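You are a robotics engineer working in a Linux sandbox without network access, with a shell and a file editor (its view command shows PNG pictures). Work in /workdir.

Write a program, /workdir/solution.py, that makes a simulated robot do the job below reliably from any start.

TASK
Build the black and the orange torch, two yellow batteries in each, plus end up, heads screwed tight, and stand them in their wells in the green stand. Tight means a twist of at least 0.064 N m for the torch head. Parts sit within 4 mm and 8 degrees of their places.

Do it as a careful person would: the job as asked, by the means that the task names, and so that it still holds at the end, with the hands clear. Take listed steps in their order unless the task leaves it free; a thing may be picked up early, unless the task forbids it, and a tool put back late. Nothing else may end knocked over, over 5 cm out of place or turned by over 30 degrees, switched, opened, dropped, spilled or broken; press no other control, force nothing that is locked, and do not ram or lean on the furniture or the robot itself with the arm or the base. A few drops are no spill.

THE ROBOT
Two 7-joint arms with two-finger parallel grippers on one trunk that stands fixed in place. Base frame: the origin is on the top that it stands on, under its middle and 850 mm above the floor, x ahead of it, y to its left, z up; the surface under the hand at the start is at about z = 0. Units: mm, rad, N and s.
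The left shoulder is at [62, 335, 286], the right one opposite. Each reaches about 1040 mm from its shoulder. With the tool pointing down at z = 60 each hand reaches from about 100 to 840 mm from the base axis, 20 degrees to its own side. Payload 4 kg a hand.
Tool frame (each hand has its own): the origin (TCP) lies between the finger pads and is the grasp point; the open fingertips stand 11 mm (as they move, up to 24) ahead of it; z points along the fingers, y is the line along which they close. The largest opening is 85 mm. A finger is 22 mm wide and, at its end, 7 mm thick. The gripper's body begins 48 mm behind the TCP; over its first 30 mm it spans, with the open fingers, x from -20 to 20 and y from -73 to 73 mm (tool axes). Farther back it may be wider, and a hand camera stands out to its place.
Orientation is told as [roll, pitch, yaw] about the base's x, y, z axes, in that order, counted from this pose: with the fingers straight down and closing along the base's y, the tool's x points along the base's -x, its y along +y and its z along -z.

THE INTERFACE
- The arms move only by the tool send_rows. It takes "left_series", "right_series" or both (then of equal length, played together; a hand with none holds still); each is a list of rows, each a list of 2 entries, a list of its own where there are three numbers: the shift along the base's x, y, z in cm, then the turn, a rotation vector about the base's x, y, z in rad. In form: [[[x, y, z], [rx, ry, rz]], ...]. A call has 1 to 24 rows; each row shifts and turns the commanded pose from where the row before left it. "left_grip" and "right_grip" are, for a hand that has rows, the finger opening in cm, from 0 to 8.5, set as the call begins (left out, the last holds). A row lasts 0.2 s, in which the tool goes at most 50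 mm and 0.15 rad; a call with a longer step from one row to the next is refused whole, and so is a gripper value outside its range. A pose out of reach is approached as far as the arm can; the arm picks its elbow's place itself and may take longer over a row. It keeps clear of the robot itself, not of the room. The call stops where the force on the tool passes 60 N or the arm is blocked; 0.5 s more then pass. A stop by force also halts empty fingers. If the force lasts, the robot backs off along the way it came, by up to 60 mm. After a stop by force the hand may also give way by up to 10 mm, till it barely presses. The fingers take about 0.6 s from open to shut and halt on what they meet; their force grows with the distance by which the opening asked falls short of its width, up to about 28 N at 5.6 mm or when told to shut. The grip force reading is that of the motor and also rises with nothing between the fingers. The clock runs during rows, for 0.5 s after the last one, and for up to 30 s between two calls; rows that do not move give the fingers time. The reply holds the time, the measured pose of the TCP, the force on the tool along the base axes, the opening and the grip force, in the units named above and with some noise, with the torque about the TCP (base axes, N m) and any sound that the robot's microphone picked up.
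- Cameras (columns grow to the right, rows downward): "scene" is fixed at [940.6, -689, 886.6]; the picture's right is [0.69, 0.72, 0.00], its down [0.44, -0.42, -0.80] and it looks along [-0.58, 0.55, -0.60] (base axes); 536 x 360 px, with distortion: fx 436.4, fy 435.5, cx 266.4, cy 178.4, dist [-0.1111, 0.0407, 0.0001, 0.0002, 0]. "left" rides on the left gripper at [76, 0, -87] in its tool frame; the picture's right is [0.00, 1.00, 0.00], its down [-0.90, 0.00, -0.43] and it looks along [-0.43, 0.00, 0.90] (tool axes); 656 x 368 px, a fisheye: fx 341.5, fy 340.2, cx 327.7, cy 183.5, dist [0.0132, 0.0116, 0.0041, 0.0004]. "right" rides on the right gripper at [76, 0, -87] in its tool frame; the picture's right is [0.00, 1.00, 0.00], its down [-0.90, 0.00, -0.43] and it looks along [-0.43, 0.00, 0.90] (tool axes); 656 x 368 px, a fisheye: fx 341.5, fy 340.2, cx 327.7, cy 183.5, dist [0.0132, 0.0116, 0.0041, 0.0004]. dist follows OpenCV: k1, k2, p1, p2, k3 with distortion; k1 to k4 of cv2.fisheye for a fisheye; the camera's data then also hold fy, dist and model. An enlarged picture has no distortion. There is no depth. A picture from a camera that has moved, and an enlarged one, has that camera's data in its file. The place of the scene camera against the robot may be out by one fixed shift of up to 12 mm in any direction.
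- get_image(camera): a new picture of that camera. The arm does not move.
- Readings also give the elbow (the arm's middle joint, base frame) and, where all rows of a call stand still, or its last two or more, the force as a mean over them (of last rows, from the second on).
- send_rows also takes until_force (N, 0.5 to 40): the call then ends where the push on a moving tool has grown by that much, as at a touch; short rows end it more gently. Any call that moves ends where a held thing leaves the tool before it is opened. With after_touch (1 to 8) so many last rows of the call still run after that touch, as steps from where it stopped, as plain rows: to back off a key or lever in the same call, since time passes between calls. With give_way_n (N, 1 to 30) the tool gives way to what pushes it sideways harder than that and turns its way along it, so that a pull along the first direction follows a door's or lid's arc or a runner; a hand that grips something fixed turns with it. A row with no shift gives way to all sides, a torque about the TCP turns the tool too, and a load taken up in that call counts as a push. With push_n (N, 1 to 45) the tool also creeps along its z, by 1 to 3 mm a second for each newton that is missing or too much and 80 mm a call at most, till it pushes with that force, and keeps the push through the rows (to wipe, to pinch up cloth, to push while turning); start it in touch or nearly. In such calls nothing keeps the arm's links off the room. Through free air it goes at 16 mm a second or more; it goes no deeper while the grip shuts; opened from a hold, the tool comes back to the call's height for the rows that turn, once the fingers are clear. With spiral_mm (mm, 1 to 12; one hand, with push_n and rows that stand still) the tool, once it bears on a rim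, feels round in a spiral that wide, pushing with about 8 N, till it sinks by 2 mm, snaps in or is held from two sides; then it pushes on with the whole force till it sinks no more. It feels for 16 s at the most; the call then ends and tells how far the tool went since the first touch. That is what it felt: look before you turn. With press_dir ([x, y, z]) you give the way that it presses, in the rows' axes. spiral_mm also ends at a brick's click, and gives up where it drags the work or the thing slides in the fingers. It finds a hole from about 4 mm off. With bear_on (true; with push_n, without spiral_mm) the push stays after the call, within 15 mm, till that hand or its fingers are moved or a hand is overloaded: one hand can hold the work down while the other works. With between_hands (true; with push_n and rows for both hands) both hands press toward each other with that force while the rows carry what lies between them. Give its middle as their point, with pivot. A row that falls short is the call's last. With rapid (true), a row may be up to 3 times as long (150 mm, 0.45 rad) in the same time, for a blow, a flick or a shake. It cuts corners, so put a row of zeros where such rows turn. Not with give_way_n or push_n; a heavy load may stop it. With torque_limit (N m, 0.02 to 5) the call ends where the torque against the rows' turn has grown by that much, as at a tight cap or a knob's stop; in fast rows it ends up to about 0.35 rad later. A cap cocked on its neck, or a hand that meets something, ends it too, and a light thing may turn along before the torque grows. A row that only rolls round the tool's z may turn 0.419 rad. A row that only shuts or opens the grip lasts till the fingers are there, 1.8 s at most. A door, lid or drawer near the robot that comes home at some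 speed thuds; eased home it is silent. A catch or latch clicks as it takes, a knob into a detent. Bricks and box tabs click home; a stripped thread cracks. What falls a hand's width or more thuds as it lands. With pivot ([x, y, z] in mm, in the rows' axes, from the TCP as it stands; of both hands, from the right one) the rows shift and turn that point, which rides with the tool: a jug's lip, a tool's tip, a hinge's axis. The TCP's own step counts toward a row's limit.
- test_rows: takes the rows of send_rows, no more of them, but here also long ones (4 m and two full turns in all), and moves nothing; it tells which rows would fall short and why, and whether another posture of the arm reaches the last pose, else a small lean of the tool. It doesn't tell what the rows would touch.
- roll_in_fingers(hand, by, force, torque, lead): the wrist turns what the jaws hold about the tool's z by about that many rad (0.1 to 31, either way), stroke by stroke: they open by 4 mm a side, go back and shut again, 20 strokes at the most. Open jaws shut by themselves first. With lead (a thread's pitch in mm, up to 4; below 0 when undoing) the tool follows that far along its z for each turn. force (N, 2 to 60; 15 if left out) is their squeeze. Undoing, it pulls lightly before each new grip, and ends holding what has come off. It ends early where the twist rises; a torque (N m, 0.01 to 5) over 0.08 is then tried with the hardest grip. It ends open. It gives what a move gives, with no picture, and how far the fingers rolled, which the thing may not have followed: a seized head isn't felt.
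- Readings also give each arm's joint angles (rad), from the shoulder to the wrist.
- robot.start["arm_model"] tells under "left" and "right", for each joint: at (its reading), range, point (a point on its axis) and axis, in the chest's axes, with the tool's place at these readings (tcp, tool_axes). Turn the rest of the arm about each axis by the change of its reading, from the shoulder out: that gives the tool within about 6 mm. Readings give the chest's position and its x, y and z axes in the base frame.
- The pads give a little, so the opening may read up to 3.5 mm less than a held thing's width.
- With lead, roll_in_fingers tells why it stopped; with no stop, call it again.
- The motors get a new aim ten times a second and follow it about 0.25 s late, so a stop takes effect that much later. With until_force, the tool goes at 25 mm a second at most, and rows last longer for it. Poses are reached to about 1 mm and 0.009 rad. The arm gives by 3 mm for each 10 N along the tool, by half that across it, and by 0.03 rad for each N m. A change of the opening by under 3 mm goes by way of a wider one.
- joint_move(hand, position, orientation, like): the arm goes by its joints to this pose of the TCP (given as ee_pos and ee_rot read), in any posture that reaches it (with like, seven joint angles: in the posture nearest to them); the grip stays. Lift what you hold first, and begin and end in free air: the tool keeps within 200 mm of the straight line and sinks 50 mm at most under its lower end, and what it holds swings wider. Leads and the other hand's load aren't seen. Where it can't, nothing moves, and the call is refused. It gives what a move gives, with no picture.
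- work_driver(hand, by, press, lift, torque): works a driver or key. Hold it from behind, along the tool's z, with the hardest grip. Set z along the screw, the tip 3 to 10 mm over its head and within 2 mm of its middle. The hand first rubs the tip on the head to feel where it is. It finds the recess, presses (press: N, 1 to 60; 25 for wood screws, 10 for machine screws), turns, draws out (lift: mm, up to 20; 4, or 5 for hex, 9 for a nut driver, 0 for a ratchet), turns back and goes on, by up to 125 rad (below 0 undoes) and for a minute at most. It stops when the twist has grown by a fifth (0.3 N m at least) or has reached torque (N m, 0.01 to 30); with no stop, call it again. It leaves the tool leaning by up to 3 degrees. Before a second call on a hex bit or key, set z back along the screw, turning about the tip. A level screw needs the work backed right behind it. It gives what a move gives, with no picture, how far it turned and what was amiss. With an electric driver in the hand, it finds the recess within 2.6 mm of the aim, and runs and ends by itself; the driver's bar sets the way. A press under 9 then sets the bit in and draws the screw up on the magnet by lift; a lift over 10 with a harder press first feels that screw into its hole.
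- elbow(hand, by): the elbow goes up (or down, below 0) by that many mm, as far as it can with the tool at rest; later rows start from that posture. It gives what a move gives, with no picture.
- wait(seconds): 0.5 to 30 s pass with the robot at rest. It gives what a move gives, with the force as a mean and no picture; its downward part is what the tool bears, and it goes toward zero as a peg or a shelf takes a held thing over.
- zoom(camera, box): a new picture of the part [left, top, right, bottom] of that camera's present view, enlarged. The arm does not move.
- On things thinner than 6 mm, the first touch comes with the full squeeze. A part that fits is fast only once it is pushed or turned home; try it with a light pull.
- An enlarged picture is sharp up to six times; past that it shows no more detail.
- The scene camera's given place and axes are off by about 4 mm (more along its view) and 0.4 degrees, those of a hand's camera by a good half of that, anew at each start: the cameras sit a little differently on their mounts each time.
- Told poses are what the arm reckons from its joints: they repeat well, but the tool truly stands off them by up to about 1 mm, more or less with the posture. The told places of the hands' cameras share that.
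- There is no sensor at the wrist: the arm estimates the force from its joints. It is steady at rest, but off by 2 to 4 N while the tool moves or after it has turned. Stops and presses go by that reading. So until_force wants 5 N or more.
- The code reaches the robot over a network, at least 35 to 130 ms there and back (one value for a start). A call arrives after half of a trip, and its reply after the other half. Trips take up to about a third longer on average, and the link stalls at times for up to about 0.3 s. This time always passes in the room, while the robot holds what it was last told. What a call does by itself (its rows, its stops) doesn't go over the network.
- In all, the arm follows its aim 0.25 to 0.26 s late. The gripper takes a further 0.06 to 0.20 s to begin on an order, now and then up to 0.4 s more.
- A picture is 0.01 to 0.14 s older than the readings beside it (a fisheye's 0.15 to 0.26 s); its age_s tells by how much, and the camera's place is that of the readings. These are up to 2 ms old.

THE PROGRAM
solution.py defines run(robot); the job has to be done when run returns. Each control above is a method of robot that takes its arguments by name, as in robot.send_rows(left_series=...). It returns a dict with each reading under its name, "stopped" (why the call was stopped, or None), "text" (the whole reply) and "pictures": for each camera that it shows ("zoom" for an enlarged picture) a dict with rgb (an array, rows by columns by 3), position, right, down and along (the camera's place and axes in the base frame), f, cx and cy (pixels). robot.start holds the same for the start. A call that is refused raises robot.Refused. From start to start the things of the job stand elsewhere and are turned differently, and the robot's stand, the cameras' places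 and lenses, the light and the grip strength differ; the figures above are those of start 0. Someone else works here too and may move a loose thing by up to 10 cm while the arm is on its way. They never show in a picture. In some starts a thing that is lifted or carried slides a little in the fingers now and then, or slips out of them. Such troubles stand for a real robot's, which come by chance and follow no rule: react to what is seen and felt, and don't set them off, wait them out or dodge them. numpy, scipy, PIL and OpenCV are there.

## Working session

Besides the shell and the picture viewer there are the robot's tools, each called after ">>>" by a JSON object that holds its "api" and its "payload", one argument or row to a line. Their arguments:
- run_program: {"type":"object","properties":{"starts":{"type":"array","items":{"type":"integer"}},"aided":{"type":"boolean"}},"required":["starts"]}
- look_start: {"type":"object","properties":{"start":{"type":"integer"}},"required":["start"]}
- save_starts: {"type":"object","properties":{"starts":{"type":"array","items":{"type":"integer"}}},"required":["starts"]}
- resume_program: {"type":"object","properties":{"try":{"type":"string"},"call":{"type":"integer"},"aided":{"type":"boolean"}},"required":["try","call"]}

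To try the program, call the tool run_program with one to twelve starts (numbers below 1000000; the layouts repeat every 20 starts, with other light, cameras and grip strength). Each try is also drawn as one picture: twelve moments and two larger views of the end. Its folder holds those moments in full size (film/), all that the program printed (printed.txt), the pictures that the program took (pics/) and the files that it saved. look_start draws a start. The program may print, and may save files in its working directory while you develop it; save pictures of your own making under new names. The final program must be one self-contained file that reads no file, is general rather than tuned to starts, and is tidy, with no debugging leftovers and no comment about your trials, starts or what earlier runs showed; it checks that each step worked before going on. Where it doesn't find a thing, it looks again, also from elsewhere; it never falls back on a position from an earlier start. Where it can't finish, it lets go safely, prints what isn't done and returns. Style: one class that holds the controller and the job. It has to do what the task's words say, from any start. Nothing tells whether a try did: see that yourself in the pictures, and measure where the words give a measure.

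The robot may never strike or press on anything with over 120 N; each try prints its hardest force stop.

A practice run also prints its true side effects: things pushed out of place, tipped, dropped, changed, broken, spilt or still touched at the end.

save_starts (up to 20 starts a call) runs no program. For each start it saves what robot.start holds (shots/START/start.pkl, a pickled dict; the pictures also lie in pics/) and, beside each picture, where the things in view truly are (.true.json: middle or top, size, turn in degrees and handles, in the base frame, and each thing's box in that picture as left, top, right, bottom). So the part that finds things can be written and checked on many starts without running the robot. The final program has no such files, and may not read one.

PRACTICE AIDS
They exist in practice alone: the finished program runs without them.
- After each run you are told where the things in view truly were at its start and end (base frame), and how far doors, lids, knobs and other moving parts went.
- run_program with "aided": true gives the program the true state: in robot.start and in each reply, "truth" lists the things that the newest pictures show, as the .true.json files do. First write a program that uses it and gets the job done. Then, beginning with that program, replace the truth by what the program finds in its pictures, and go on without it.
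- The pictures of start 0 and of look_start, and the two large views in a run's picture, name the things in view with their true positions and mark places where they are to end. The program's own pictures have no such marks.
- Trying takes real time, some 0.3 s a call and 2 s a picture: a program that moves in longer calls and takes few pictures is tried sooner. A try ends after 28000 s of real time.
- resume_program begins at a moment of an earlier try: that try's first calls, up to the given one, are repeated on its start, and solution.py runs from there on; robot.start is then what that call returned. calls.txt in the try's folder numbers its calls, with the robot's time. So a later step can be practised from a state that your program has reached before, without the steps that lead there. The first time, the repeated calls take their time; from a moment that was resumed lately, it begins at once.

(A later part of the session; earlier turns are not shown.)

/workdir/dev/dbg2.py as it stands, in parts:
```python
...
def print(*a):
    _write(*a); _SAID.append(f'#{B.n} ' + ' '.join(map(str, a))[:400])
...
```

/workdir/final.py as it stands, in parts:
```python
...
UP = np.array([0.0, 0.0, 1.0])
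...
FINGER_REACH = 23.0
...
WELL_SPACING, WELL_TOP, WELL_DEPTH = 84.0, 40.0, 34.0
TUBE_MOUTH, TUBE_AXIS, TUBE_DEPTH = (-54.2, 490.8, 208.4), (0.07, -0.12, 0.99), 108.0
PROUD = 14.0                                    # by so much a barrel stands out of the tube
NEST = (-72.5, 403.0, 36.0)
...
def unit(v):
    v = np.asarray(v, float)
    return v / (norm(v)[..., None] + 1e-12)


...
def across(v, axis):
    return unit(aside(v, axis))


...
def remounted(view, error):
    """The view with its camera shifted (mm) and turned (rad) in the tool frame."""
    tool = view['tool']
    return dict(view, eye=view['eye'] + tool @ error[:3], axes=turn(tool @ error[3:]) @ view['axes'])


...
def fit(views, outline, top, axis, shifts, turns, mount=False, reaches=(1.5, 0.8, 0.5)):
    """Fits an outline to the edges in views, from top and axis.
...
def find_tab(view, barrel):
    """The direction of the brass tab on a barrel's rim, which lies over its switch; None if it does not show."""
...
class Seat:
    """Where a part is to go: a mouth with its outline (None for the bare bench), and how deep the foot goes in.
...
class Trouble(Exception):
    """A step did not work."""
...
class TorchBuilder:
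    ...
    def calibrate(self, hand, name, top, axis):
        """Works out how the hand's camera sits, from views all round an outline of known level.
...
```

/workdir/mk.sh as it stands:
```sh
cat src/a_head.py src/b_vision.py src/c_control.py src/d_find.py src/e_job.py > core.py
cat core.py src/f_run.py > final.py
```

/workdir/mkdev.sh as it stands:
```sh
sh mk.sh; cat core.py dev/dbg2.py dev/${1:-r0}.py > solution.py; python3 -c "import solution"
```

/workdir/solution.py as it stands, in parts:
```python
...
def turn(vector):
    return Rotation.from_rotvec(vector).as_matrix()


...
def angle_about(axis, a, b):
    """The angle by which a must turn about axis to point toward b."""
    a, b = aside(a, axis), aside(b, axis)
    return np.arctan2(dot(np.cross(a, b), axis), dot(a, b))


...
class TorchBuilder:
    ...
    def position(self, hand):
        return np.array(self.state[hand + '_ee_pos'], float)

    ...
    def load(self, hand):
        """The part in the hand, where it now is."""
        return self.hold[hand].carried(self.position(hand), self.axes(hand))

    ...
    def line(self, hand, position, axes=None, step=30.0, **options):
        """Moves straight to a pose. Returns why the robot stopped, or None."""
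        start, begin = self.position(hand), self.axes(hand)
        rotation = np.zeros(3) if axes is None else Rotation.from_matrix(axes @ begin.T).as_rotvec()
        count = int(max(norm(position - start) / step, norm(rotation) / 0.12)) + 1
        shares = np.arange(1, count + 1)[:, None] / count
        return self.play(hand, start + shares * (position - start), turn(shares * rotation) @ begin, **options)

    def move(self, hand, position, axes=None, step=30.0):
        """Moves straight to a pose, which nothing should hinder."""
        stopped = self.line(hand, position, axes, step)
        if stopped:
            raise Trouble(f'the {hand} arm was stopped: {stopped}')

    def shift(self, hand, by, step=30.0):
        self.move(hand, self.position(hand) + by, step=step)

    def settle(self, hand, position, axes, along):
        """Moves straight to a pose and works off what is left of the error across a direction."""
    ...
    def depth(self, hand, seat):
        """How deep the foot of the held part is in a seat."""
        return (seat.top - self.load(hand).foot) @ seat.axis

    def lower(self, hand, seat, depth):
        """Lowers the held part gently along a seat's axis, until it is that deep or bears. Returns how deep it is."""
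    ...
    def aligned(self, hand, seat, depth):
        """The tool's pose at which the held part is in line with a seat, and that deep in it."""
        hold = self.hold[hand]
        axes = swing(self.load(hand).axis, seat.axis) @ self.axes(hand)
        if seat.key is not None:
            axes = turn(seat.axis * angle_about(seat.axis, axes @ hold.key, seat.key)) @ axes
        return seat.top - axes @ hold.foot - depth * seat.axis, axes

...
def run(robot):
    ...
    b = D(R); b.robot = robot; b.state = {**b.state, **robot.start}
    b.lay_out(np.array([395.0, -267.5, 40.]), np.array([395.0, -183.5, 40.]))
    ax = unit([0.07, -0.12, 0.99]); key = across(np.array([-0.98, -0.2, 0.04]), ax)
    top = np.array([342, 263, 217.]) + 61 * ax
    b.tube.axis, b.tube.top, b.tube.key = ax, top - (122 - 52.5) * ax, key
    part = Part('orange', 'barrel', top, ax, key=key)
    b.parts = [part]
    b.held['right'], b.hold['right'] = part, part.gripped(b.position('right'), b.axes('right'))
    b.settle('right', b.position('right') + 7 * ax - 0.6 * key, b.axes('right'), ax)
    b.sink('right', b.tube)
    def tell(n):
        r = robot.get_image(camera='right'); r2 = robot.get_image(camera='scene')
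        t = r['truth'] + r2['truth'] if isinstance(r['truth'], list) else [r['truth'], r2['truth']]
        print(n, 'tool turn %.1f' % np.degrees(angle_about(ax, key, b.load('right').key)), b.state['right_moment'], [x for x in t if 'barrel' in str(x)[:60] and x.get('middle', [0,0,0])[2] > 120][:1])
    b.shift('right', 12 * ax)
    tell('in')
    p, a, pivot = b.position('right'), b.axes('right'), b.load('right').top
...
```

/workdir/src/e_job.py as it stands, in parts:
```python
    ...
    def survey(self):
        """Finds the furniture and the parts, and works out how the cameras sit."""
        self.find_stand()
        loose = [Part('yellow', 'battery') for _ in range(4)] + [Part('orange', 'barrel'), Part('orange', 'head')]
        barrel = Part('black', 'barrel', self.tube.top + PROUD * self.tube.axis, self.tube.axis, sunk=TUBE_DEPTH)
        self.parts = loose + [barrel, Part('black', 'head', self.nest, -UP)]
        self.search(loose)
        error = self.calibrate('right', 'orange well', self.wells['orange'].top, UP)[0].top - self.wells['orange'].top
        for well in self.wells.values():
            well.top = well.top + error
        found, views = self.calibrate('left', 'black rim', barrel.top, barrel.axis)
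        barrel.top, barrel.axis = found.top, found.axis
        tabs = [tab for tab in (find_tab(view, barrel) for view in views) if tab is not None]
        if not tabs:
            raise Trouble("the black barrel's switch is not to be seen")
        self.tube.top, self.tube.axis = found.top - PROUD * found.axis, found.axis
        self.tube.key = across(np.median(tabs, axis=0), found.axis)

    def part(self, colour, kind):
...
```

>>> {"api": "resume_program", "payload": {
  "try": "runs/044_start180",
  "call": 219,
  "aided": true
}}

```text
start 180: the program ran to its end; ended at 398 s after 57 calls; force stops 0; side effects: tw barrel is still touched; picture: runs/049_start180/film.png
truly, at the start (base frame, mm): torch barrel middle [338.0, 270.0, 162.0], turned -81.0 degrees; long life battery middle [493.0, 229.0, 25.0], turned -31.0 degrees; long life battery middle [284.0, -174.0, 25.0], turned -2.0 degrees; torch barrel middle [287.0, -124.0, 61.0], turned -67.0 degrees; long life battery middle [71.0, -133.0, 25.0], turned 52.0 degrees; long life battery middle [157.0, 161.0, 25.0], turned 106.0 degrees; torch head middle [323.0, 177.0, 51.0], turned -90.0 degrees; torch head middle [207.0, -97.0, 15.0], turned -87.0 degrees; inspection lamp switch middle [475.0, -98.0, 441.0], turned to -18.0 degrees (shut -18.0, open 18.0); black torch switch middle [320.0, 265.0, 181.0], slid to -0.0 (shut 0.0, open 7.0); optical fibre middle [372.0, 274.0, 97.0]; optical fibre middle [309.0, 309.0, 106.0]; sprung fixture plate middle [324.0, 245.0, 57.0], slid to -0.0 (shut 0.0, open 4.0); torch head middle [500.0, -308.0, 135.0], turned -82.0 degrees; limit switch roller lever middle [293.0, 115.0, 26.0], turned to -0.0 degrees (shut 0.0, open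 9.0); torch head middle [500.0, -373.0, 135.0], turned -102.0 degrees
truly, at the end (base frame, mm): torch barrel middle [395.0, -183.0, 67.0], turned -105.0 degrees; long life battery middle [284.0, -174.0, 25.0], turned -2.0 degrees; torch barrel middle [339.0, 266.0, 186.0], turned -94.0 degrees; long life battery middle [71.0, -133.0, 25.0], turned 52.0 degrees; torch head middle [396.0, -183.0, 133.0], turned -146.0 degrees; torch head middle [207.0, -97.0, 15.0], turned -87.0 degrees; orange torch switch middle [322.0, 265.0, 205.0], slid to -0.0 (shut 0.0, open 7.0); optical fibre middle [372.0, 274.0, 97.0]; optical fibre middle [309.0, 309.0, 106.0]; sprung fixture plate middle [324.0, 245.0, 57.0], slid to -0.0 (shut 0.0, open 4.0); limit switch roller lever middle [293.0, 115.0, 26.0], turned to -0.0 degrees (shut 0.0, open 9.0); banana plug middle [448.0, 159.0, 6.0], turned -62.0 degrees; acrylic post middle [95.0, 566.0, 39.0], turned -90.0 degrees; acrylic post middle [95.0, 614.0, 39.0], turned -90.0 degrees; post holder middle [95.0, 590.0, 10.0], turned -90.0 degrees; white wire middle [482.0, 569.0, 2.0]
truly, parts that move: inspection lamp switch turns from -18 (shut) to 18 (open) degrees: -18 at the start, -18 to -18 on the way, -18 at the end; black torch switch slides from 0 (shut) to 7 (open) mm: -0 at the start, -0 to -0 on the way, -0 at the end; sprung fixture plate slides from 0 (shut) to 4 (open) mm: -0 at the start, -0 to -0 on the way, -0 at the end; limit switch roller lever turns from 0 (shut) to 9 (open) degrees: -0 at the start, -0 to -0 on the way, -0 at the end; orange torch switch slides from 0 (shut) to 7 (open) mm: -0 at the start, -0 to 0.1 on the way, -0 at the end
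in tool turn -8.6 [0.18, 0.35, 0.1] []
0.06 tool turn -5.2 [0.04, 0.33, 0.11] []
0.12 tool turn -1.9 [0.01, 0.46, 0.2] []
0.18 tool turn 1.8 [-0.01, 0.33, 0.13] []
0.24 tool turn 4.8 [-0.06, 0.38, 0.04] []
0 tool turn -7.7 [0.24, 0.13, 0.31] []
-0.06 tool turn -12.1 [0.11, 0.15, 0.39] []
-0.12 tool turn -15.1 [0.2, 0.15, 0.38] []
-0.18 tool turn -17.8 [0.22, -0.12, 0.99] []
```

```bash
cd /workdir && python3 - <<'EOF'
s=open('solution.py').read()
s=s[:s.index("    b.settle('right', b.position('right') + 7")]+'''    def yaw():
        r = robot.get_image(camera='right')
        t = r['truth']
        t = t.get('things', t) if isinstance(t, dict) else t
        return [(x['yaw'], x['centre']) for x in t if 'barrel' in x['name'] and x['centre'][2] > 120][:1]
    b.move('right', b.position('right') + 5 * ax + 1.8 * key)
    b.lower('right', b.tube, 62)
    pivot = b.tube.top
    p, a = b.aligned('right', b.tube, 61)
    for by in (6, 3, 0, -2, -4, -6, -8, -10, -12, -14, -17, -12, -8, -4, -2, 0, 2):
        R_ = turn(np.radians(by) * ax)
        b.settle('right', pivot + R_ @ (p - pivot), R_ @ a, ax)
        b.line('right', b.position('right') - 14 * ax, step=2, until_force=5)
        e = b.load('right').top - b.tube.top
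        print(by, 'tool %.1f' % np.degrees(angle_about(ax, key, b.load('right').key)), 'depth %.1f key %.1f side %.1f' % (b.depth('right', b.tube), e @ key, e @ np.cross(ax, key)), yaw())
        b.shift('right', (b.depth('right', b.tube) - 60) * ax)
'''
open('solution.py','w').write(s)
EOF
python3 -c "import solution"; for r in 03 04; do grep -c "turn_in" runs/${r}*/log.txt 2>/dev/null | awk -F: '{n++; if ($2>0) t++} END{print t+0 " of " n}'; done
```

```text
3 of 7
1 of 12
```

>>> {"api": "resume_program", "payload": {
  "try": "runs/044_start180",
  "call": 219,
  "aided": true
}}

```text
start 180: the program ran to its end; ended at 431 s after 87 calls; force stops 0; side effects: tw barrel is still touched; picture: runs/050_start180/film.png
truly, at the start (base frame, mm): torch barrel middle [338.0, 270.0, 162.0], turned -81.0 degrees; long life battery middle [493.0, 229.0, 25.0], turned -31.0 degrees; long life battery middle [284.0, -174.0, 25.0], turned -2.0 degrees; torch barrel middle [287.0, -124.0, 61.0], turned -67.0 degrees; long life battery middle [71.0, -133.0, 25.0], turned 52.0 degrees; long life battery middle [157.0, 161.0, 25.0], turned 106.0 degrees; torch head middle [323.0, 177.0, 51.0], turned -90.0 degrees; torch head middle [207.0, -97.0, 15.0], turned -87.0 degrees; inspection lamp switch middle [475.0, -98.0, 441.0], turned to -18.0 degrees (shut -18.0, open 18.0); black torch switch middle [320.0, 265.0, 181.0], slid to -0.0 (shut 0.0, open 7.0); optical fibre middle [372.0, 274.0, 97.0]; optical fibre middle [309.0, 309.0, 106.0]; sprung fixture plate middle [324.0, 245.0, 57.0], slid to -0.0 (shut 0.0, open 4.0); torch head middle [500.0, -308.0, 135.0], turned -82.0 degrees; limit switch roller lever middle [293.0, 115.0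, 26.0], turned to -0.0 degrees (shut 0.0, open 9.0); torch head middle [500.0, -373.0, 135.0], turned -102.0 degrees
truly, at the end (base frame, mm): torch barrel middle [395.0, -183.0, 67.0], turned -105.0 degrees; long life battery middle [284.0, -174.0, 25.0], turned -2.0 degrees; torch barrel middle [341.0, 264.0, 208.0], turned -77.0 degrees; long life battery middle [71.0, -133.0, 25.0], turned 52.0 degrees; torch head middle [396.0, -183.0, 133.0], turned -146.0 degrees; torch head middle [207.0, -97.0, 15.0], turned -87.0 degrees; orange torch switch middle [324.0, 257.0, 227.0], slid to 0.1 (shut 0.0, open 7.0); optical fibre middle [372.0, 274.0, 97.0]; optical fibre middle [309.0, 309.0, 106.0]; sprung fixture plate middle [324.0, 245.0, 57.0], slid to -0.0 (shut 0.0, open 4.0); limit switch roller lever middle [293.0, 115.0, 26.0], turned to -0.0 degrees (shut 0.0, open 9.0); optical fibre middle [350.0, 48.0, 60.0]; banana plug middle [448.0, 159.0, 6.0], turned -62.0 degrees; acrylic post middle [95.0, 566.0, 39.0], turned -90.0 degrees; acrylic post middle [95.0, 614.0, 39.0], turned -90.0 degrees; post holder middle [95.0, 590.0, 10.0], turned -90.0 degrees
truly, parts that move: inspection lamp switch turns from -18 (shut) to 18 (open) degrees: -18 at the start, -18 to -18 on the way, -18 at the end; black torch switch slides from 0 (shut) to 7 (open) mm: -0 at the start, -0 to -0 on the way, -0 at the end; sprung fixture plate slides from 0 (shut) to 4 (open) mm: -0 at the start, -0 to -0 on the way, -0 at the end; limit switch roller lever turns from 0 (shut) to 9 (open) degrees: -0 at the start, -0 to -0 on the way, -0 at the end; orange torch switch slides from 0 (shut) to 7 (open) mm: -0 at the start, -0 to 0.3 on the way, 0.1 at the end
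6 tool 5.9 depth 67.9 key -0.3 side 0.3 [(-73.0, [341.0, 264.0, 202.0])]
3 tool 3.0 depth 67.7 key -0.4 side 0.1 [(-76.0, [341.0, 265.0, 202.0])]
0 tool 0.2 depth 67.8 key 0.0 side 0.5 [(-79.0, [341.0, 265.0, 202.0])]
-2 tool -1.7 depth 67.8 key 0.1 side 0.4 [(-81.0, [341.0, 265.0, 202.0])]
-4 tool -4.2 depth 75.8 key 0.1 side 0.0 [(-83.0, [340.0, 266.0, 194.0])]
-6 tool -5.8 depth 75.6 key -0.4 side -0.4 [(-85.0, [341.0, 266.0, 194.0])]
-8 tool -8.1 depth 74.9 key 0.3 side 0.0 [(-87.0, [340.0, 266.0, 195.0])]
-10 tool -9.9 depth 73.1 key 0.0 side 0.1 [(-89.0, [341.0, 266.0, 196.0])]
-12 tool -11.8 depth 73.9 key -0.6 side -0.1 [(-91.0, [341.0, 266.0, 196.0])]
-14 tool -13.7 depth 73.9 key -0.0 side 0.2 [(-93.0, [341.0, 266.0, 196.0])]
-17 tool -17.4 depth 74.0 key 0.0 side -0.0 [(-97.0, [341.0, 266.0, 196.0])]
-12 tool -11.9 depth 73.8 key -0.0 side 0.2 [(-91.0, [341.0, 266.0, 196.0])]
-8 tool -8.0 depth 73.2 key -0.1 side -0.0 [(-87.0, [341.0, 266.0, 196.0])]
-4 tool -4.1 depth 74.9 key 0.1 side 0.5 [(-83.0, [341.0, 266.0, 195.0])]
-2 tool -1.6 depth 67.6 key 0.4 side 0.3 [(-81.0, [341.0, 265.0, 202.0])]
0 tool 0.2 depth 73.9 key -0.5 side 0.4 [(-79.0, [341.0, 266.0, 196.0])]
2 tool 2.2 depth 73.9 key -0.7 side 0.2 [(-77.0, [341.0, 266.0, 196.0])]
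```

```bash
cd /workdir && grep -n "def lay_out" -A62 src/d_find.py; grep -n "def calibrate" -A34 src/d_find.py; grep -n "find_tab\|\.key" src/*.py | grep -v "^src/e_job"; cat mockall.sh
```

```text
34:    def lay_out(self, orange, black):
35-        """Places the bench's furniture from its two wells."""
36-        origin, yaw = (orange + black) * [0.5, 0.5, 0], angle_about(UP, np.array([0.0, 1.0, 0.0]), black - orange)
37-        axes = turn(yaw * UP)
38-        boxes = FURNITURE + [0, 0, 0, 0, yaw, 0, 0, 0]
39-        boxes[:, :2] = origin[:2] + boxes[:, :2] @ axes[:2, :2].T
40-        self.boxes = np.vstack([MAST, boxes])
41-        self.wells = {colour: Seat(colour + ' well', top, UP, WELL_DEPTH, True)
42-                      for colour, top in (('orange', orange), ('black', black))}
43-        self.tube = Seat('tube', origin + axes @ TUBE_MOUTH, axes @ unit(TUBE_AXIS), 122 - FINGER_REACH - 4, False)
44-        self.nest = origin + axes @ NEST
45-
46-    def calibrate(self, hand, name, top, axis):
47-        """Works out how the hand's camera sits, from views all round an outline of known level.
48-
49-        Returns the outline's fit and the views.
50-        """
51-        outline, views, tops = OUTLINES[name], [], []
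52-        self.park(OTHER[hand])
53-        way = 1 if self.present_roll(hand) < 0 else -1
54-        for roll, height in ((-2.3, 120), (-1.9, 50), (-0.5, 50), (0.9, 50), (1.3, 120)):
55-            rises, rolls = (values.ravel() for values in np.meshgrid(np.arange(0.0, 100, 20), [0, -0.25, 0.25]))
56-            positions = top + np.outer(height + rises, axis)
57-            axes = self.rolled(hand, positions, 0 * positions - axis, way * roll + rolls)
58-            clear = self.room(hand, positions, axes, self.opening(hand)) > 12
59-            if clear.any():
60-                self.go(hand, positions, axes, np.where(clear, rises / 20 + 2 * np.abs(rolls), np.inf))
61-                view = self.close_up(hand, top, 36)
62-                found = fit_standing(view, outline, top, axis, 16, doubt=5)
63-                if found.share > 0.4:
64-                    views.append(view)
65-                    tops.append(top := found.top)
66-        found = fit_mount(views, tops, outline, axis) if len(views) >= 3 else None
67-        if found is None or found.share < 0.5:
68-            raise Trouble(f'the {name} is not to be seen')
69-        self.camera[hand] = remounted(dict(self.camera[hand], tool=np.eye(3)), found.mount)
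70-        return found, [remounted(view, found.mount) for view in views]
71-
72-    def floors(self, point, span):
73-        """The levels of the bench and of the furniture's plates within span of a point."""
74-        plates = (beside_boxes(point, self.boxes) < span) & (self.boxes[:, 7] > 20) & (self.boxes[:, 7] <= WELL_TOP)
75-        return np.unique(np.append(self.boxes[plates, 7], 0.0))
76-
77-    def lookouts(self, near):
78-        """Yields cameras in turn, each from another place: first those that show a point, then all over the bench."""
79-        yield from (hand for hand in HANDS if hand not in self.parked)
80-        middle = self.wells['black'].top * [0, 0.5, 0]
81-        spots = [middle + [x, y, 0] for x in (170, 450) for y in (-60, 220)]
82-        looks = [(spot, 0 if spot[0] < 300 else 2) for spot in spots]
83-        looks += [(spot, side) for side in (1, 3) for spot in spots]
84-        if near is not None:
85-            looks = [(near * [1, 1, 0], side) for side in (2, 0, 1, 3)] + looks
86-        for spot, side in looks:
87-            bearings = side * np.pi / 2 + np.array([0, -0.4, 0.4])
88-            directions = unit(np.column_stack([np.cos(bearings), np.sin(bearings), np.full(3, 1.7)]))
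89-            try:
90-                yield self.vantage(spot, directions, 440)
91-            except Trouble:
92-                continue
93-
94-    def search(self, wanted):
95-        """Looks from one place after another until the parts are found."""
96-        refused, near = [], wanted[0].near
46:    def calibrate(self, hand, name, top, axis):
47-        """Works out how the hand's camera sits, from views all round an outline of known level.
48-
49-        Returns the outline's fit and the views.
50-        """
51-        outline, views, tops = OUTLINES[name], [], []
52-        self.park(OTHER[hand])
53-        way = 1 if self.present_roll(hand) < 0 else -1
54-        for roll, height in ((-2.3, 120), (-1.9, 50), (-0.5, 50), (0.9, 50), (1.3, 120)):
55-            rises, rolls = (values.ravel() for values in np.meshgrid(np.arange(0.0, 100, 20), [0, -0.25, 0.25]))
56-            positions = top + np.outer(height + rises, axis)
57-            axes = self.rolled(hand, positions, 0 * positions - axis, way * roll + rolls)
58-            clear = self.room(hand, positions, axes, self.opening(hand)) > 12
59-            if clear.any():
60-                self.go(hand, positions, axes, np.where(clear, rises / 20 + 2 * np.abs(rolls), np.inf))
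61-                view = self.close_up(hand, top, 36)
62-                found = fit_standing(view, outline, top, axis, 16, doubt=5)
63-                if found.share > 0.4:
64-                    views.append(view)
65-                    tops.append(top := found.top)
66-        found = fit_mount(views, tops, outline, axis) if len(views) >= 3 else None
67-        if found is None or found.share < 0.5:
68-            raise Trouble(f'the {name} is not to be seen')
69-        self.camera[hand] = remounted(dict(self.camera[hand], tool=np.eye(3)), found.mount)
70-        return found, [remounted(view, found.mount) for view in views]
71-
72-    def floors(self, point, span):
73-        """The levels of the bench and of the furniture's plates within span of a point."""
74-        plates = (beside_boxes(point, self.boxes) < span) & (self.boxes[:, 7] > 20) & (self.boxes[:, 7] <= WELL_TOP)
75-        return np.unique(np.append(self.boxes[plates, 7], 0.0))
76-
77-    def lookouts(self, near):
78-        """Yields cameras in turn, each from another place: first those that show a point, then all over the bench."""
79-        yield from (hand for hand in HANDS if hand not in self.parked)
80-        middle = self.wells['black'].top * [0, 0.5, 0]
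src/b_vision.py:287:def find_tab(view, barrel):
src/b_vision.py:404:                       key=None if self.key is None else axes @ self.key)
src/b_vision.py:412:        key = square_to(self.axis)[0] if self.key is None else self.key
src/b_vision.py:433:        return self.key is not None and abs(depth - SWITCH_LEVEL) < 5
src/d_find.py:168:            part.top, part.axis, part.key = found.top, found.axis, None
src/d_find.py:230:            part.key = find_tab(view, part) if part.kind == 'barrel' and not part.lying else None
src/d_find.py:298:        key = find_tab(view, part) if part.kind == 'barrel' else None
src/d_find.py:300:            part.key = unit(key + part.key) if part.key is not None and angle(key, part.key) < 0.07 else key
export OMP_NUM_THREADS=1 OPENBLAS_NUM_THREADS=1; (python3 dev/mock.py 0 1 2 3 4 5 6 7 8 9 > /tmp/m1.txt 2>&1 & python3 dev/mock.py 10 11 12 13 14 15 16 17 18 19 > /tmp/m2.txt 2>&1; wait); cat /tmp/m1.txt /tmp/m2.txt | grep -v "^Both" | uniq -c | cut -c1-220
```

```bash
cd /workdir && python3 - <<'EOF'
def sub(p, a, b):
    s = open(p).read(); assert s.count(a) == 1, (p, a, s.count(a)); open(p, 'w').write(s.replace(a, b))
sub('src/a_head.py', "TUBE_MOUTH, TUBE_AXIS, TUBE_DEPTH = (-54.2, 490.8, 208.4), (0.07, -0.12, 0.99), 108.0\n",
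    "TUBE_MOUTH, TUBE_AXIS, TUBE_DEPTH = (-54.2, 490.8, 208.4), (0.07, -0.12, 0.99), 108.0\n"
    "TUBE_SLOT = (-1.0, 0.0, 0.07)                   # the side of the tube that takes a barrel's switch\n")
sub('src/d_find.py', "        self.tube = Seat('tube', origin + axes @ TUBE_MOUTH, axes @ unit(TUBE_AXIS), 122 - FINGER_REACH - 4, False)\n",
    "        self.tube = Seat('tube', origin + axes @ TUBE_MOUTH, axes @ unit(TUBE_AXIS), 122 - FINGER_REACH - 4, False,\n"
    "                         axes @ unit(TUBE_SLOT))\n")
sub('src/d_find.py', '''        """Works out how the hand's camera sits, from views all round an outline of known level.

        Returns the outline's fit and the views.
        """
''', '''        """Works out how the hand's camera sits, from views all round an outline of known level. Returns its fit."""
''')
sub('src/d_find.py', "        return found, [remounted(view, found.mount) for view in views]\n", "        return found\n")
sub('src/e_job.py', "self.wells['orange'].top, UP)[0].top - ", "self.wells['orange'].top, UP).top - ")
sub('src/e_job.py', '''        found, views = self.calibrate('left', 'black rim', barrel.top, barrel.axis)
        barrel.top, barrel.axis = found.top, found.axis
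        tabs = [tab for tab in (find_tab(view, barrel) for view in views) if tab is not None]
        if not tabs:
            raise Trouble("the black barrel's switch is not to be seen")
        self.tube.top, self.tube.axis = found.top - PROUD * found.axis, found.axis
        self.tube.key = across(np.median(tabs, axis=0), found.axis)
''', '''        found = self.calibrate('left', 'black rim', barrel.top, barrel.axis)
        barrel.top, barrel.axis = found.top, found.axis
        self.tube.top, self.tube.axis = found.top - PROUD * found.axis, found.axis
        self.tube.key = across(self.tube.key, found.axis)
''')
EOF
sh mk.sh; awk 'length>120' final.py; grep -n "calibrate\|key" dev/mock.py | head -20; grep -n "calibrate(" final.py; python3 -m pyflakes final.py 2>/dev/null
```

```text
53:        if p.kind=='barrel' and p.key is None: p.key=around(UP,12)[s.n%12]
57:    def calibrate(s,hand,name,top,axis):
58:        try: super().calibrate(hand,name,top,axis)
76:    try: TorchBuilder.calibrate(s,hand,name,top,axis)
79:M.calibrate=cal
1192:    def calibrate(self, hand, name, top, axis):
1899:        error = self.calibrate('right', 'orange well', self.wells['orange'].top, UP).top - self.wells['orange'].top
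1902:        found = self.calibrate('left', 'black rim', barrel.top, barrel.axis)
```

```bash
cd /workdir && sed -n 55,90p dev/mock.py | cut -c1-200
```

```text
    def count_batteries(s,barrel):
        s.vantage(barrel.top,barrel.axis[None],170); barrel.cnt=getattr(barrel,'cnt',0)+1; return barrel.cnt
    def calibrate(s,hand,name,top,axis):
        try: super().calibrate(hand,name,top,axis)
        except (TypeError,AttributeError): pass
        return Fit(top,axis,1,100,None),[None]
    def take(s,h,part,pose):
        s.state[h+'_grip_width']=pose.gripped(s.position(h),s.axes(h)).widths[1]; g=s.grip; s.grip=lambda *a:None
        r=super().take(h,part,pose); del s.grip; s.carries+=1
        a=s.hold[h].axis; s.notes.append(f"{str(part)[0]}{part.kind[:3]}:{h[0]}{np.degrees(np.arctan2(-a[0],-a[2])):.0f}"); return r
    def lower(s,h,seat,depth): return super().lower(h,seat,min(depth,seat.depth))
    def set_down(s,h,seat=None): super().set_down(h,seat); s.notes.append('(down)')
    def lay_down(s,h,seat=None): e=s.hold[h].by_ends; super().lay_down(h,seat); s.notes.append('(lay ends)' if e else '(lay)')
class V(dict): pass
core.fit_standing=lambda v,o,top,axis,span,doubt=0: Fit(top,axis,1,100,None)
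core.fit_mount=lambda v,t,o,axis: Fit(t[0],axis,1,100,np.zeros(6))
core.fit=lambda v,o,top,axis,*a,**k: Fit(top,axis,1,100,np.zeros(6))
core.match=lambda v,o,g,b:(1,g[0][0],g[0][1])
core.find_tab=lambda v,b: across(np.array([-1,-.15,0]),b.axis)
M.close_up=lambda s,c,*a: {}
def cal(s,hand,name,top,axis):
    try: TorchBuilder.calibrate(s,hand,name,top,axis)
    except KeyError: pass
    return Fit(top,axis,1,100,None),[None]
M.calibrate=cal
if __name__=='__main__':
    for n in map(int,sys.argv[1:]):
        t=time.time(); b=M(n); b.work(); print(n,OFF[n],'sim %.0f'%b.robot.t,'calls',b.robot.n,'cpu %.0f'%(time.time()-t),b.carries,' '.join(b.notes),flush=True)
```

```bash
cd /workdir && sed -i 's/return Fit(top,axis,1,100,None),\[None\]/return Fit(top,axis,1,100,None)/' dev/mock.py && time timeout 200 sh mockall.sh; cp final.py final_051.py; cp final.py solution.py; python3 -c "import solution"
```

```text
      1 0 (0, 0) sim 421 calls 196 cpu 4 10 ybat:l-0 ybat:l15 bhea:l-165 bhea:r-0 btor:r15 obar:r-15 ybat:r15 ybat:l-0 ohea:l-0 otor:l-15
      1 1 (50, -100) sim 418 calls 194 cpu 4 10 ybat:l15 ybat:l-0 bhea:l-165 bhea:r-0 btor:r-0 obar:r-0 ybat:r15 ybat:l-0 ohea:l-0 otor:r-0
      1 2 (50, -150) sim 422 calls 196 cpu 5 10 ybat:l-0 ybat:l-0 bhea:l-165 bhea:r0 btor:r-0 obar:r-0 ybat:r15 ybat:l-15 ohea:l-0 otor:r0
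      1 3 (0, 0) sim 407 calls 188 cpu 4 10 ybat:l15 ybat:l15 bhea:l-165 bhea:r-0 btor:r15 obar:r-15 ybat:r15 ybat:r30 ohea:r15 otor:r15
      1 4 (50, -50) sim 409 calls 190 cpu 4 10 ybat:l15 ybat:l-0 bhea:l-165 bhea:r0 btor:r15 obar:r15 ybat:r15 ybat:r15 ohea:r15 otor:r-15
      1 5 (0, 0) sim 416 calls 192 cpu 5 10 ybat:l15 ybat:l-0 bhea:l-165 bhea:r0 btor:r15 obar:l-0 ybat:l-0 ybat:l-15 ohea:l15 otor:l15
      1 6 (0, 0) sim 412 calls 191 cpu 4 10 ybat:l-0 ybat:l-0 bhea:l-165 bhea:r0 btor:r15 obar:r-15 ybat:r15 ybat:r30 ohea:r15 otor:r15
      1 7 (50, -100) sim 400 calls 187 cpu 4 10 ybat:l15 ybat:l-0 bhea:l-165 bhea:r0 btor:r0 obar:r45 ybat:r15 ybat:r15 ohea:r15 otor:r-0
      1 8 (0, 0) sim 425 calls 197 cpu 5 10 ybat:r15 ybat:r-15 bhea:r-165 bhea:l-0 btor:l-0 obar:l-0 ybat:r30 ybat:r15 ohea:l-0 otor:l-15
      1 9 (0, 100) sim 415 calls 193 cpu 4 10 ybat:l15 ybat:l-0 bhea:r-165 bhea:l0 btor:l-0 obar:l-0 ybat:l30 ybat:l-0 ohea:l15 otor:l-0
      1 10 (50, 50) sim 422 calls 196 cpu 4 10 ybat:l-0 ybat:r15 bhea:r-165 bhea:l0 btor:l0 obar:l-0 ybat:l15 ybat:l-0 ohea:l-0 otor:l15
      1 11 (0, 0) sim 410 calls 190 cpu 4 10 ybat:l15 ybat:l15 bhea:l-165 bhea:r0 btor:r15 obar:r15 ybat:r-15 ybat:r15 ohea:r15 otor:r15
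      1 12 (50, -50) sim 430 calls 198 cpu 4 10 ybat:l-0 ybat:l15 bhea:l-165 bhea:r0 btor:r15 obar:r15 ybat:r15 ybat:l-0 ohea:l-0 otor:l30
      1 13 (50, -50) sim 425 calls 198 cpu 4 10 ybat:r15 ybat:r15 bhea:r-165 bhea:l-0 btor:l-15 obar:l-0 ybat:l-0 ybat:l-0 ohea:l-0 otor:l30
      1 14 (0, -50) sim 409 calls 191 cpu 4 10 ybat:l15 ybat:l-0 bhea:l-165 bhea:r0 btor:r-0 obar:r-15 ybat:l-0 ybat:l-0 ohea:l-0 otor:l-15
      1 15 (50, 0) sim 403 calls 188 cpu 4 10 ybat:l-0 ybat:l-0 bhea:r-165 bhea:l0 btor:l0 obar:l-0 ybat:l-0 ybat:l15 ohea:l-0 otor:l-15
      1 16 (50, -100) sim 421 calls 194 cpu 4 10 ybat:l-0 ybat:l-0 bhea:l-165 bhea:r0 btor:r0 obar:r15 ybat:r15 ybat:l-0 ohea:l-0 otor:r-0
      1 17 (50, -100) sim 412 calls 190 cpu 5 10 ybat:l15 ybat:l-0 bhea:l-165 bhea:r-0 btor:r0 obar:r-0 ybat:r15 ybat:r15 ohea:l-0 otor:r-0
      1 18 (50, -50) sim 417 calls 195 cpu 4 10 ybat:l-0 ybat:l-0 bhea:l-165 bhea:r0 btor:r15 obar:r-15 ybat:r15 ybat:l-0 ohea:l-0 otor:l30
      1 19 (0, 0) sim 412 calls 190 cpu 4 10 ybat:l-0 ybat:l-0 bhea:l-165 bhea:r-0 btor:r15 obar:r30 ybat:r15 ybat:r30 ohea:r15 otor:r15
real	0m44.134s
user	1m15.355s
sys	0m10.609s
```

>>> {"api": "run_program", "payload": {
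  "starts": [188,189,190,191,192,193,194,195,196,197,198,199]
}}

```text
start 188: the program ran to its end; ended at 649 s after 350 calls; force stops 0; side effects: banana plug was pushed out of place; picture: runs/051_start188/film.png
truly, at the start (base frame, mm): torch barrel middle [338.0, 270.0, 162.0], turned -81.0 degrees; long life battery middle [474.0, 6.0, 25.0], turned -96.0 degrees; long life battery middle [207.0, 262.0, 25.0], turned 89.0 degrees; torch barrel middle [74.0, -69.0, 61.0], turned 121.0 degrees; long life battery middle [186.0, 198.0, 25.0], turned -39.0 degrees; long life battery middle [150.0, 45.0, 25.0], turned -2.0 degrees; torch head middle [323.0, 177.0, 51.0], turned -90.0 degrees; torch head middle [153.0, -151.0, 15.0], turned -87.0 degrees; optical fibre middle [350.0, 48.0, 60.0]; black torch switch middle [320.0, 265.0, 181.0], slid to -0.0 (shut 0.0, open 7.0); limit switch roller lever middle [293.0, 115.0, 26.0], turned to -0.0 degrees (shut 0.0, open 9.0); optical fibre middle [372.0, 274.0, 97.0]; sprung fixture plate middle [324.0, 245.0, 57.0], slid to -0.0 (shut 0.0, open 4.0); banana plug middle [448.0, 159.0, 6.0], turned -62.0 degrees; torch bulb middle [565.0, -43.0, 40.0], turned 160.0 degrees; optical fibre middle [309.0, 309.0, 106.0]
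truly, at the end (base frame, mm): torch barrel middle [395.0, -183.0, 67.0], turned -150.0 degrees; long life battery middle [395.0, -269.0, 47.0], turned -125.0 degrees; torch barrel middle [395.0, -268.0, 67.0], turned -135.0 degrees; torch head middle [396.0, -184.0, 133.0], turned 169.0 degrees; torch head middle [395.0, -268.0, 133.0], turned -79.0 degrees; tester contact slider middle [230.0, -477.0, 40.0], slid to 30.0 (shut 0.0, open 30.0); torch head middle [500.0, -438.0, 135.0], turned -87.0 degrees; battery test button middle [192.0, -470.0, 26.0], slid to -0.0 (shut 0.0, open 3.0); blackened torch bulb middle [365.0, -450.0, 19.0], turned -90.0 degrees; acrylic post middle [95.0, 566.0, 39.0], turned -90.0 degrees; acrylic post middle [95.0, 614.0, 39.0], turned -90.0 degrees; battery tester middle [217.0, -435.0, 24.0], turned -90.0 degrees; optical fibre middle [309.0, 309.0, 106.0]; torch bulb middle [365.0, -410.0, 19.0], turned -90.0 degrees; bulb rack middle [365.0, -430.0, 8.0], turned -90.0 degrees; torch head middle [500.0, -373.0, 135.0], turned -102.0 degrees
truly, parts that move: black torch switch slides from 0 (shut) to 7 (open) mm: -0 at the start, -0 to -0 on the way, -0 at the end; limit switch roller lever turns from 0 (shut) to 9 (open) degrees: -0 at the start, -0 to 0.9 on the way, -0 at the end; sprung fixture plate slides from 0 (shut) to 4 (open) mm: -0 at the start, -0 to 0.6 on the way, -0 at the end; orange torch switch slides from 0 (shut) to 7 (open) mm: 0 at the start, 0 to 7 on the way, 7 at the end; blue torch switch slides from 0 (shut) to 7 (open) mm: 0 at the start, 0 to 0 on the way, 0 at the end; red torch switch slides from 0 (shut) to 7 (open) mm: 0 at the start, 0 to 0 on the way, 0 at the end; tester contact slider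 slides from 0 (shut) to 30 (open) mm: 30 at the start, 30 to 30 on the way, 30 at the end; battery test button slides from 0 (shut) to 3 (open) mm: -0 at the start, -0 to -0 on the way, -0 at the end
the yellow battery slipped from the left hand
Both torches are built and stand in their wells.

start 189: the program ran to its end; ended at 605 s after 366 calls; force stops 0; side effects: none; picture: runs/051_start189/film.png
truly, at the start (base frame, mm): torch barrel middle [338.0, 370.0, 162.0], turned -81.0 degrees; long life battery middle [67.0, 159.0, 25.0], turned -150.0 degrees; long life battery middle [267.0, -40.0, 25.0], turned -173.0 degrees; torch barrel middle [-40.0, 97.0, 61.0], turned 127.0 degrees; long life battery middle [265.0, 47.0, 25.0], turned 135.0 degrees; long life battery middle [213.0, 207.0, 25.0], turned 134.0 degrees; torch head middle [323.0, 277.0, 51.0], turned -90.0 degrees; torch head middle [146.0, -41.0, 15.0], turned -52.0 degrees; inspection lamp switch middle [475.0, 2.0, 441.0], turned to -18.0 degrees (shut -18.0, open 18.0); black torch switch middle [320.0, 365.0, 181.0], slid to -0.0 (shut 0.0, open 7.0); torch head middle [500.0, -208.0, 135.0], turned -82.0 degrees; optical fibre middle [309.0, 409.0, 106.0]; optical fibre middle [372.0, 374.0, 97.0]; sprung fixture plate middle [324.0, 345.0, 57.0], slid to -0.0 (shut 0.0, open 4.0); torch head middle [500.0, -273.0, 135.0], turned -102.0 degrees; alkaline battery middle [297.0, -146.0, 29.0], turned -40.0 degrees
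truly, at the end (base frame, mm): torch barrel middle [394.0, -83.0, 67.0], turned -180.0 degrees; long life battery middle [395.0, -167.0, 97.0], turned 174.0 degrees; torch barrel middle [395.0, -166.0, 67.0], turned -135.0 degrees; torch head middle [394.0, -84.0, 133.0], turned 158.0 degrees; torch head middle [395.0, -166.0, 133.0], turned -23.0 degrees; optical fibre middle [372.0, 374.0, 97.0]; tester contact slider middle [230.0, -377.0, 40.0], slid to 30.0 (shut 0.0, open 30.0); acrylic post middle [95.0, 666.0, 39.0], turned -90.0 degrees; sprung fixture plate middle [324.0, 345.0, 57.0], slid to -0.0 (shut 0.0, open 4.0); acrylic post middle [95.0, 714.0, 39.0], turned -90.0 degrees; battery test button middle [192.0, -370.0, 26.0], slid to -0.0 (shut 0.0, open 3.0); post holder middle [95.0, 690.0, 10.0], turned -90.0 degrees; torch head middle [500.0, -338.0, 135.0], turned -87.0 degrees; white wire middle [482.0, 669.0, 2.0]; blackened torch bulb middle [365.0, -350.0, 19.0], turned -90.0 degrees; green torch switch middle [481.0, -339.0, 87.0], slid to 0.0 (shut 0.0, open 7.0)
truly, parts that move: inspection lamp switch turns from -18 (shut) to 18 (open) degrees: -18 at the start, -18 to -18 on the way, -18 at the end; black torch switch slides from 0 (shut) to 7 (open) mm: -0 at the start, -0 to -0 on the way, -0 at the end; sprung fixture plate slides from 0 (shut) to 4 (open) mm: -0 at the start, -0 to 0.5 on the way, -0 at the end; limit switch roller lever turns from 0 (shut) to 9 (open) degrees: -0 at the start, -0 to 0.6 on the way, -0 at the end; blue torch switch slides from 0 (shut) to 7 (open) mm: 0 at the start, 0 to 0 on the way, 0 at the end; red torch switch slides from 0 (shut) to 7 (open) mm: 0 at the start, 0 to 0 on the way, 0 at the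 end; tester contact slider slides from 0 (shut) to 30 (open) mm: 30 at the start, 30 to 30 on the way, 30 at the end; battery test button slides from 0 (shut) to 3 (open) mm: -0 at the start, -0 to -0 on the way, -0 at the end
the left hand missed the yellow battery
the yellow battery is not where it was
the yellow battery slipped from the left hand
the yellow battery is not where it was
Both torches are built and stand in their wells.

start 190: the program ran to its end; ended at 608 s after 341 calls; force stops 0; side effects: none; picture: runs/051_start190/film.png
truly, at the start (base frame, mm): torch barrel middle [388.0, 320.0, 162.0], turned -81.0 degrees; long life battery middle [45.0, 73.0, 25.0], turned 19.0 degrees; long life battery middle [90.0, -32.0, 25.0], turned 17.0 degrees; torch barrel middle [202.0, 95.0, 61.0], turned 53.0 degrees; long life battery middle [103.0, -84.0, 25.0], turned -177.0 degrees; long life battery middle [363.0, -27.0, 25.0], turned -121.0 degrees; torch head middle [373.0, 227.0, 51.0], turned -90.0 degrees; torch head middle [276.0, -99.0, 15.0], turned -50.0 degrees; inspection lamp switch middle [525.0, -48.0, 441.0], turned to -18.0 degrees (shut -18.0, open 18.0); black torch switch middle [370.0, 315.0, 181.0], slid to -0.0 (shut 0.0, open 7.0); torch head middle [550.0, -258.0, 135.0], turned -82.0 degrees; optical fibre middle [359.0, 359.0, 106.0]; torch head middle [550.0, -323.0, 135.0], turned -102.0 degrees; optical fibre middle [422.0, 324.0, 97.0]; orange torch switch middle [217.0, 83.0, 79.0], slid to 0.0 (shut 0.0, open 7.0); torch middle [549.0, -258.0, 69.0], turned -82.0 degrees
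truly, at the end (base frame, mm): torch barrel middle [445.0, -133.0, 67.0], turned -121.0 degrees; long life battery middle [446.0, -134.0, 97.0], turned 160.0 degrees; long life battery middle [446.0, -216.0, 47.0], turned 114.0 degrees; torch barrel middle [445.0, -216.0, 67.0], turned -45.0 degrees; long life battery middle [446.0, -216.0, 97.0], turned -58.0 degrees; long life battery middle [446.0, -134.0, 47.0], turned -116.0 degrees; torch head middle [446.0, -133.0, 133.0], turned 51.0 degrees; torch head middle [445.0, -216.0, 133.0], turned 33.0 degrees; acrylic post middle [145.0, 616.0, 39.0], turned -90.0 degrees; tester contact slider middle [280.0, -427.0, 40.0], slid to 30.0 (shut 0.0, open 30.0); optical fibre middle [359.0, 359.0, 106.0]; acrylic post middle [145.0, 664.0, 39.0], turned -90.0 degrees; battery test button middle [242.0, -420.0, 26.0], slid to -0.0 (shut 0.0, open 3.0); post holder middle [145.0, 640.0, 10.0], turned -90.0 degrees; battery tester middle [267.0, -385.0, 24.0], turned -90.0 degrees; optical fibre middle [422.0, 324.0, 97.0]
truly, parts that move: inspection lamp switch turns from -18 (shut) to 18 (open) degrees: -18 at the start, -18 to -18 on the way, -18 at the end; black torch switch slides from 0 (shut) to 7 (open) mm: -0 at the start, -0 to -0 on the way, -0 at the end; orange torch switch slides from 0 (shut) to 7 (open) mm: 0 at the start, 0 to 0 on the way, -0 at the end; sprung fixture plate slides from 0 (shut) to 4 (open) mm: -0 at the start, -0 to 0.1 on the way, -0 at the end; blue torch switch slides from 0 (shut) to 7 (open) mm: 0 at the start, 0 to 0 on the way, 0 at the end; red torch switch slides from 0 (shut) to 7 (open) mm: 0 at the start, 0 to 0 on the way, 0 at the end; tester contact slider slides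 from 0 (shut) to 30 (open) mm: 30 at the start, 30 to 30 on the way, 30 at the end; green torch switch slides from 0 (shut) to 7 (open) mm: 0 at the start, 0 to 0 on the way, 0 at the end
Both torches are built and stand in their wells.

start 191: the program ran to its end; ended at 630 s after 336 calls; force stops 0; side effects: none; picture: runs/051_start191/film.png
truly, at the start (base frame, mm): torch barrel middle [338.0, 270.0, 162.0], turned -81.0 degrees; long life battery middle [326.0, -116.0, 25.0], turned 35.0 degrees; long life battery middle [83.0, -102.0, 25.0], turned -178.0 degrees; torch barrel middle [205.0, 28.0, 61.0], turned 143.0 degrees; long life battery middle [210.0, 198.0, 25.0], turned -113.0 degrees; long life battery middle [208.0, 114.0, 25.0], turned 5.0 degrees; torch head middle [323.0, 177.0, 51.0], turned -90.0 degrees; torch head middle [214.0, -84.0, 15.0], turned -60.0 degrees; black torch switch middle [320.0, 265.0, 181.0], slid to -0.0 (shut 0.0, open 7.0); optical fibre middle [372.0, 274.0, 97.0]; optical fibre middle [309.0, 309.0, 106.0]; sprung fixture plate middle [324.0, 245.0, 57.0], slid to -0.0 (shut 0.0, open 4.0); optical fibre middle [350.0, 48.0, 60.0]; orange torch switch middle [216.0, 43.0, 79.0], slid to 0.0 (shut 0.0, open 7.0); banana plug middle [448.0, 159.0, 6.0], turned -62.0 degrees; torch head middle [500.0, -308.0, 135.0], turned -82.0 degrees
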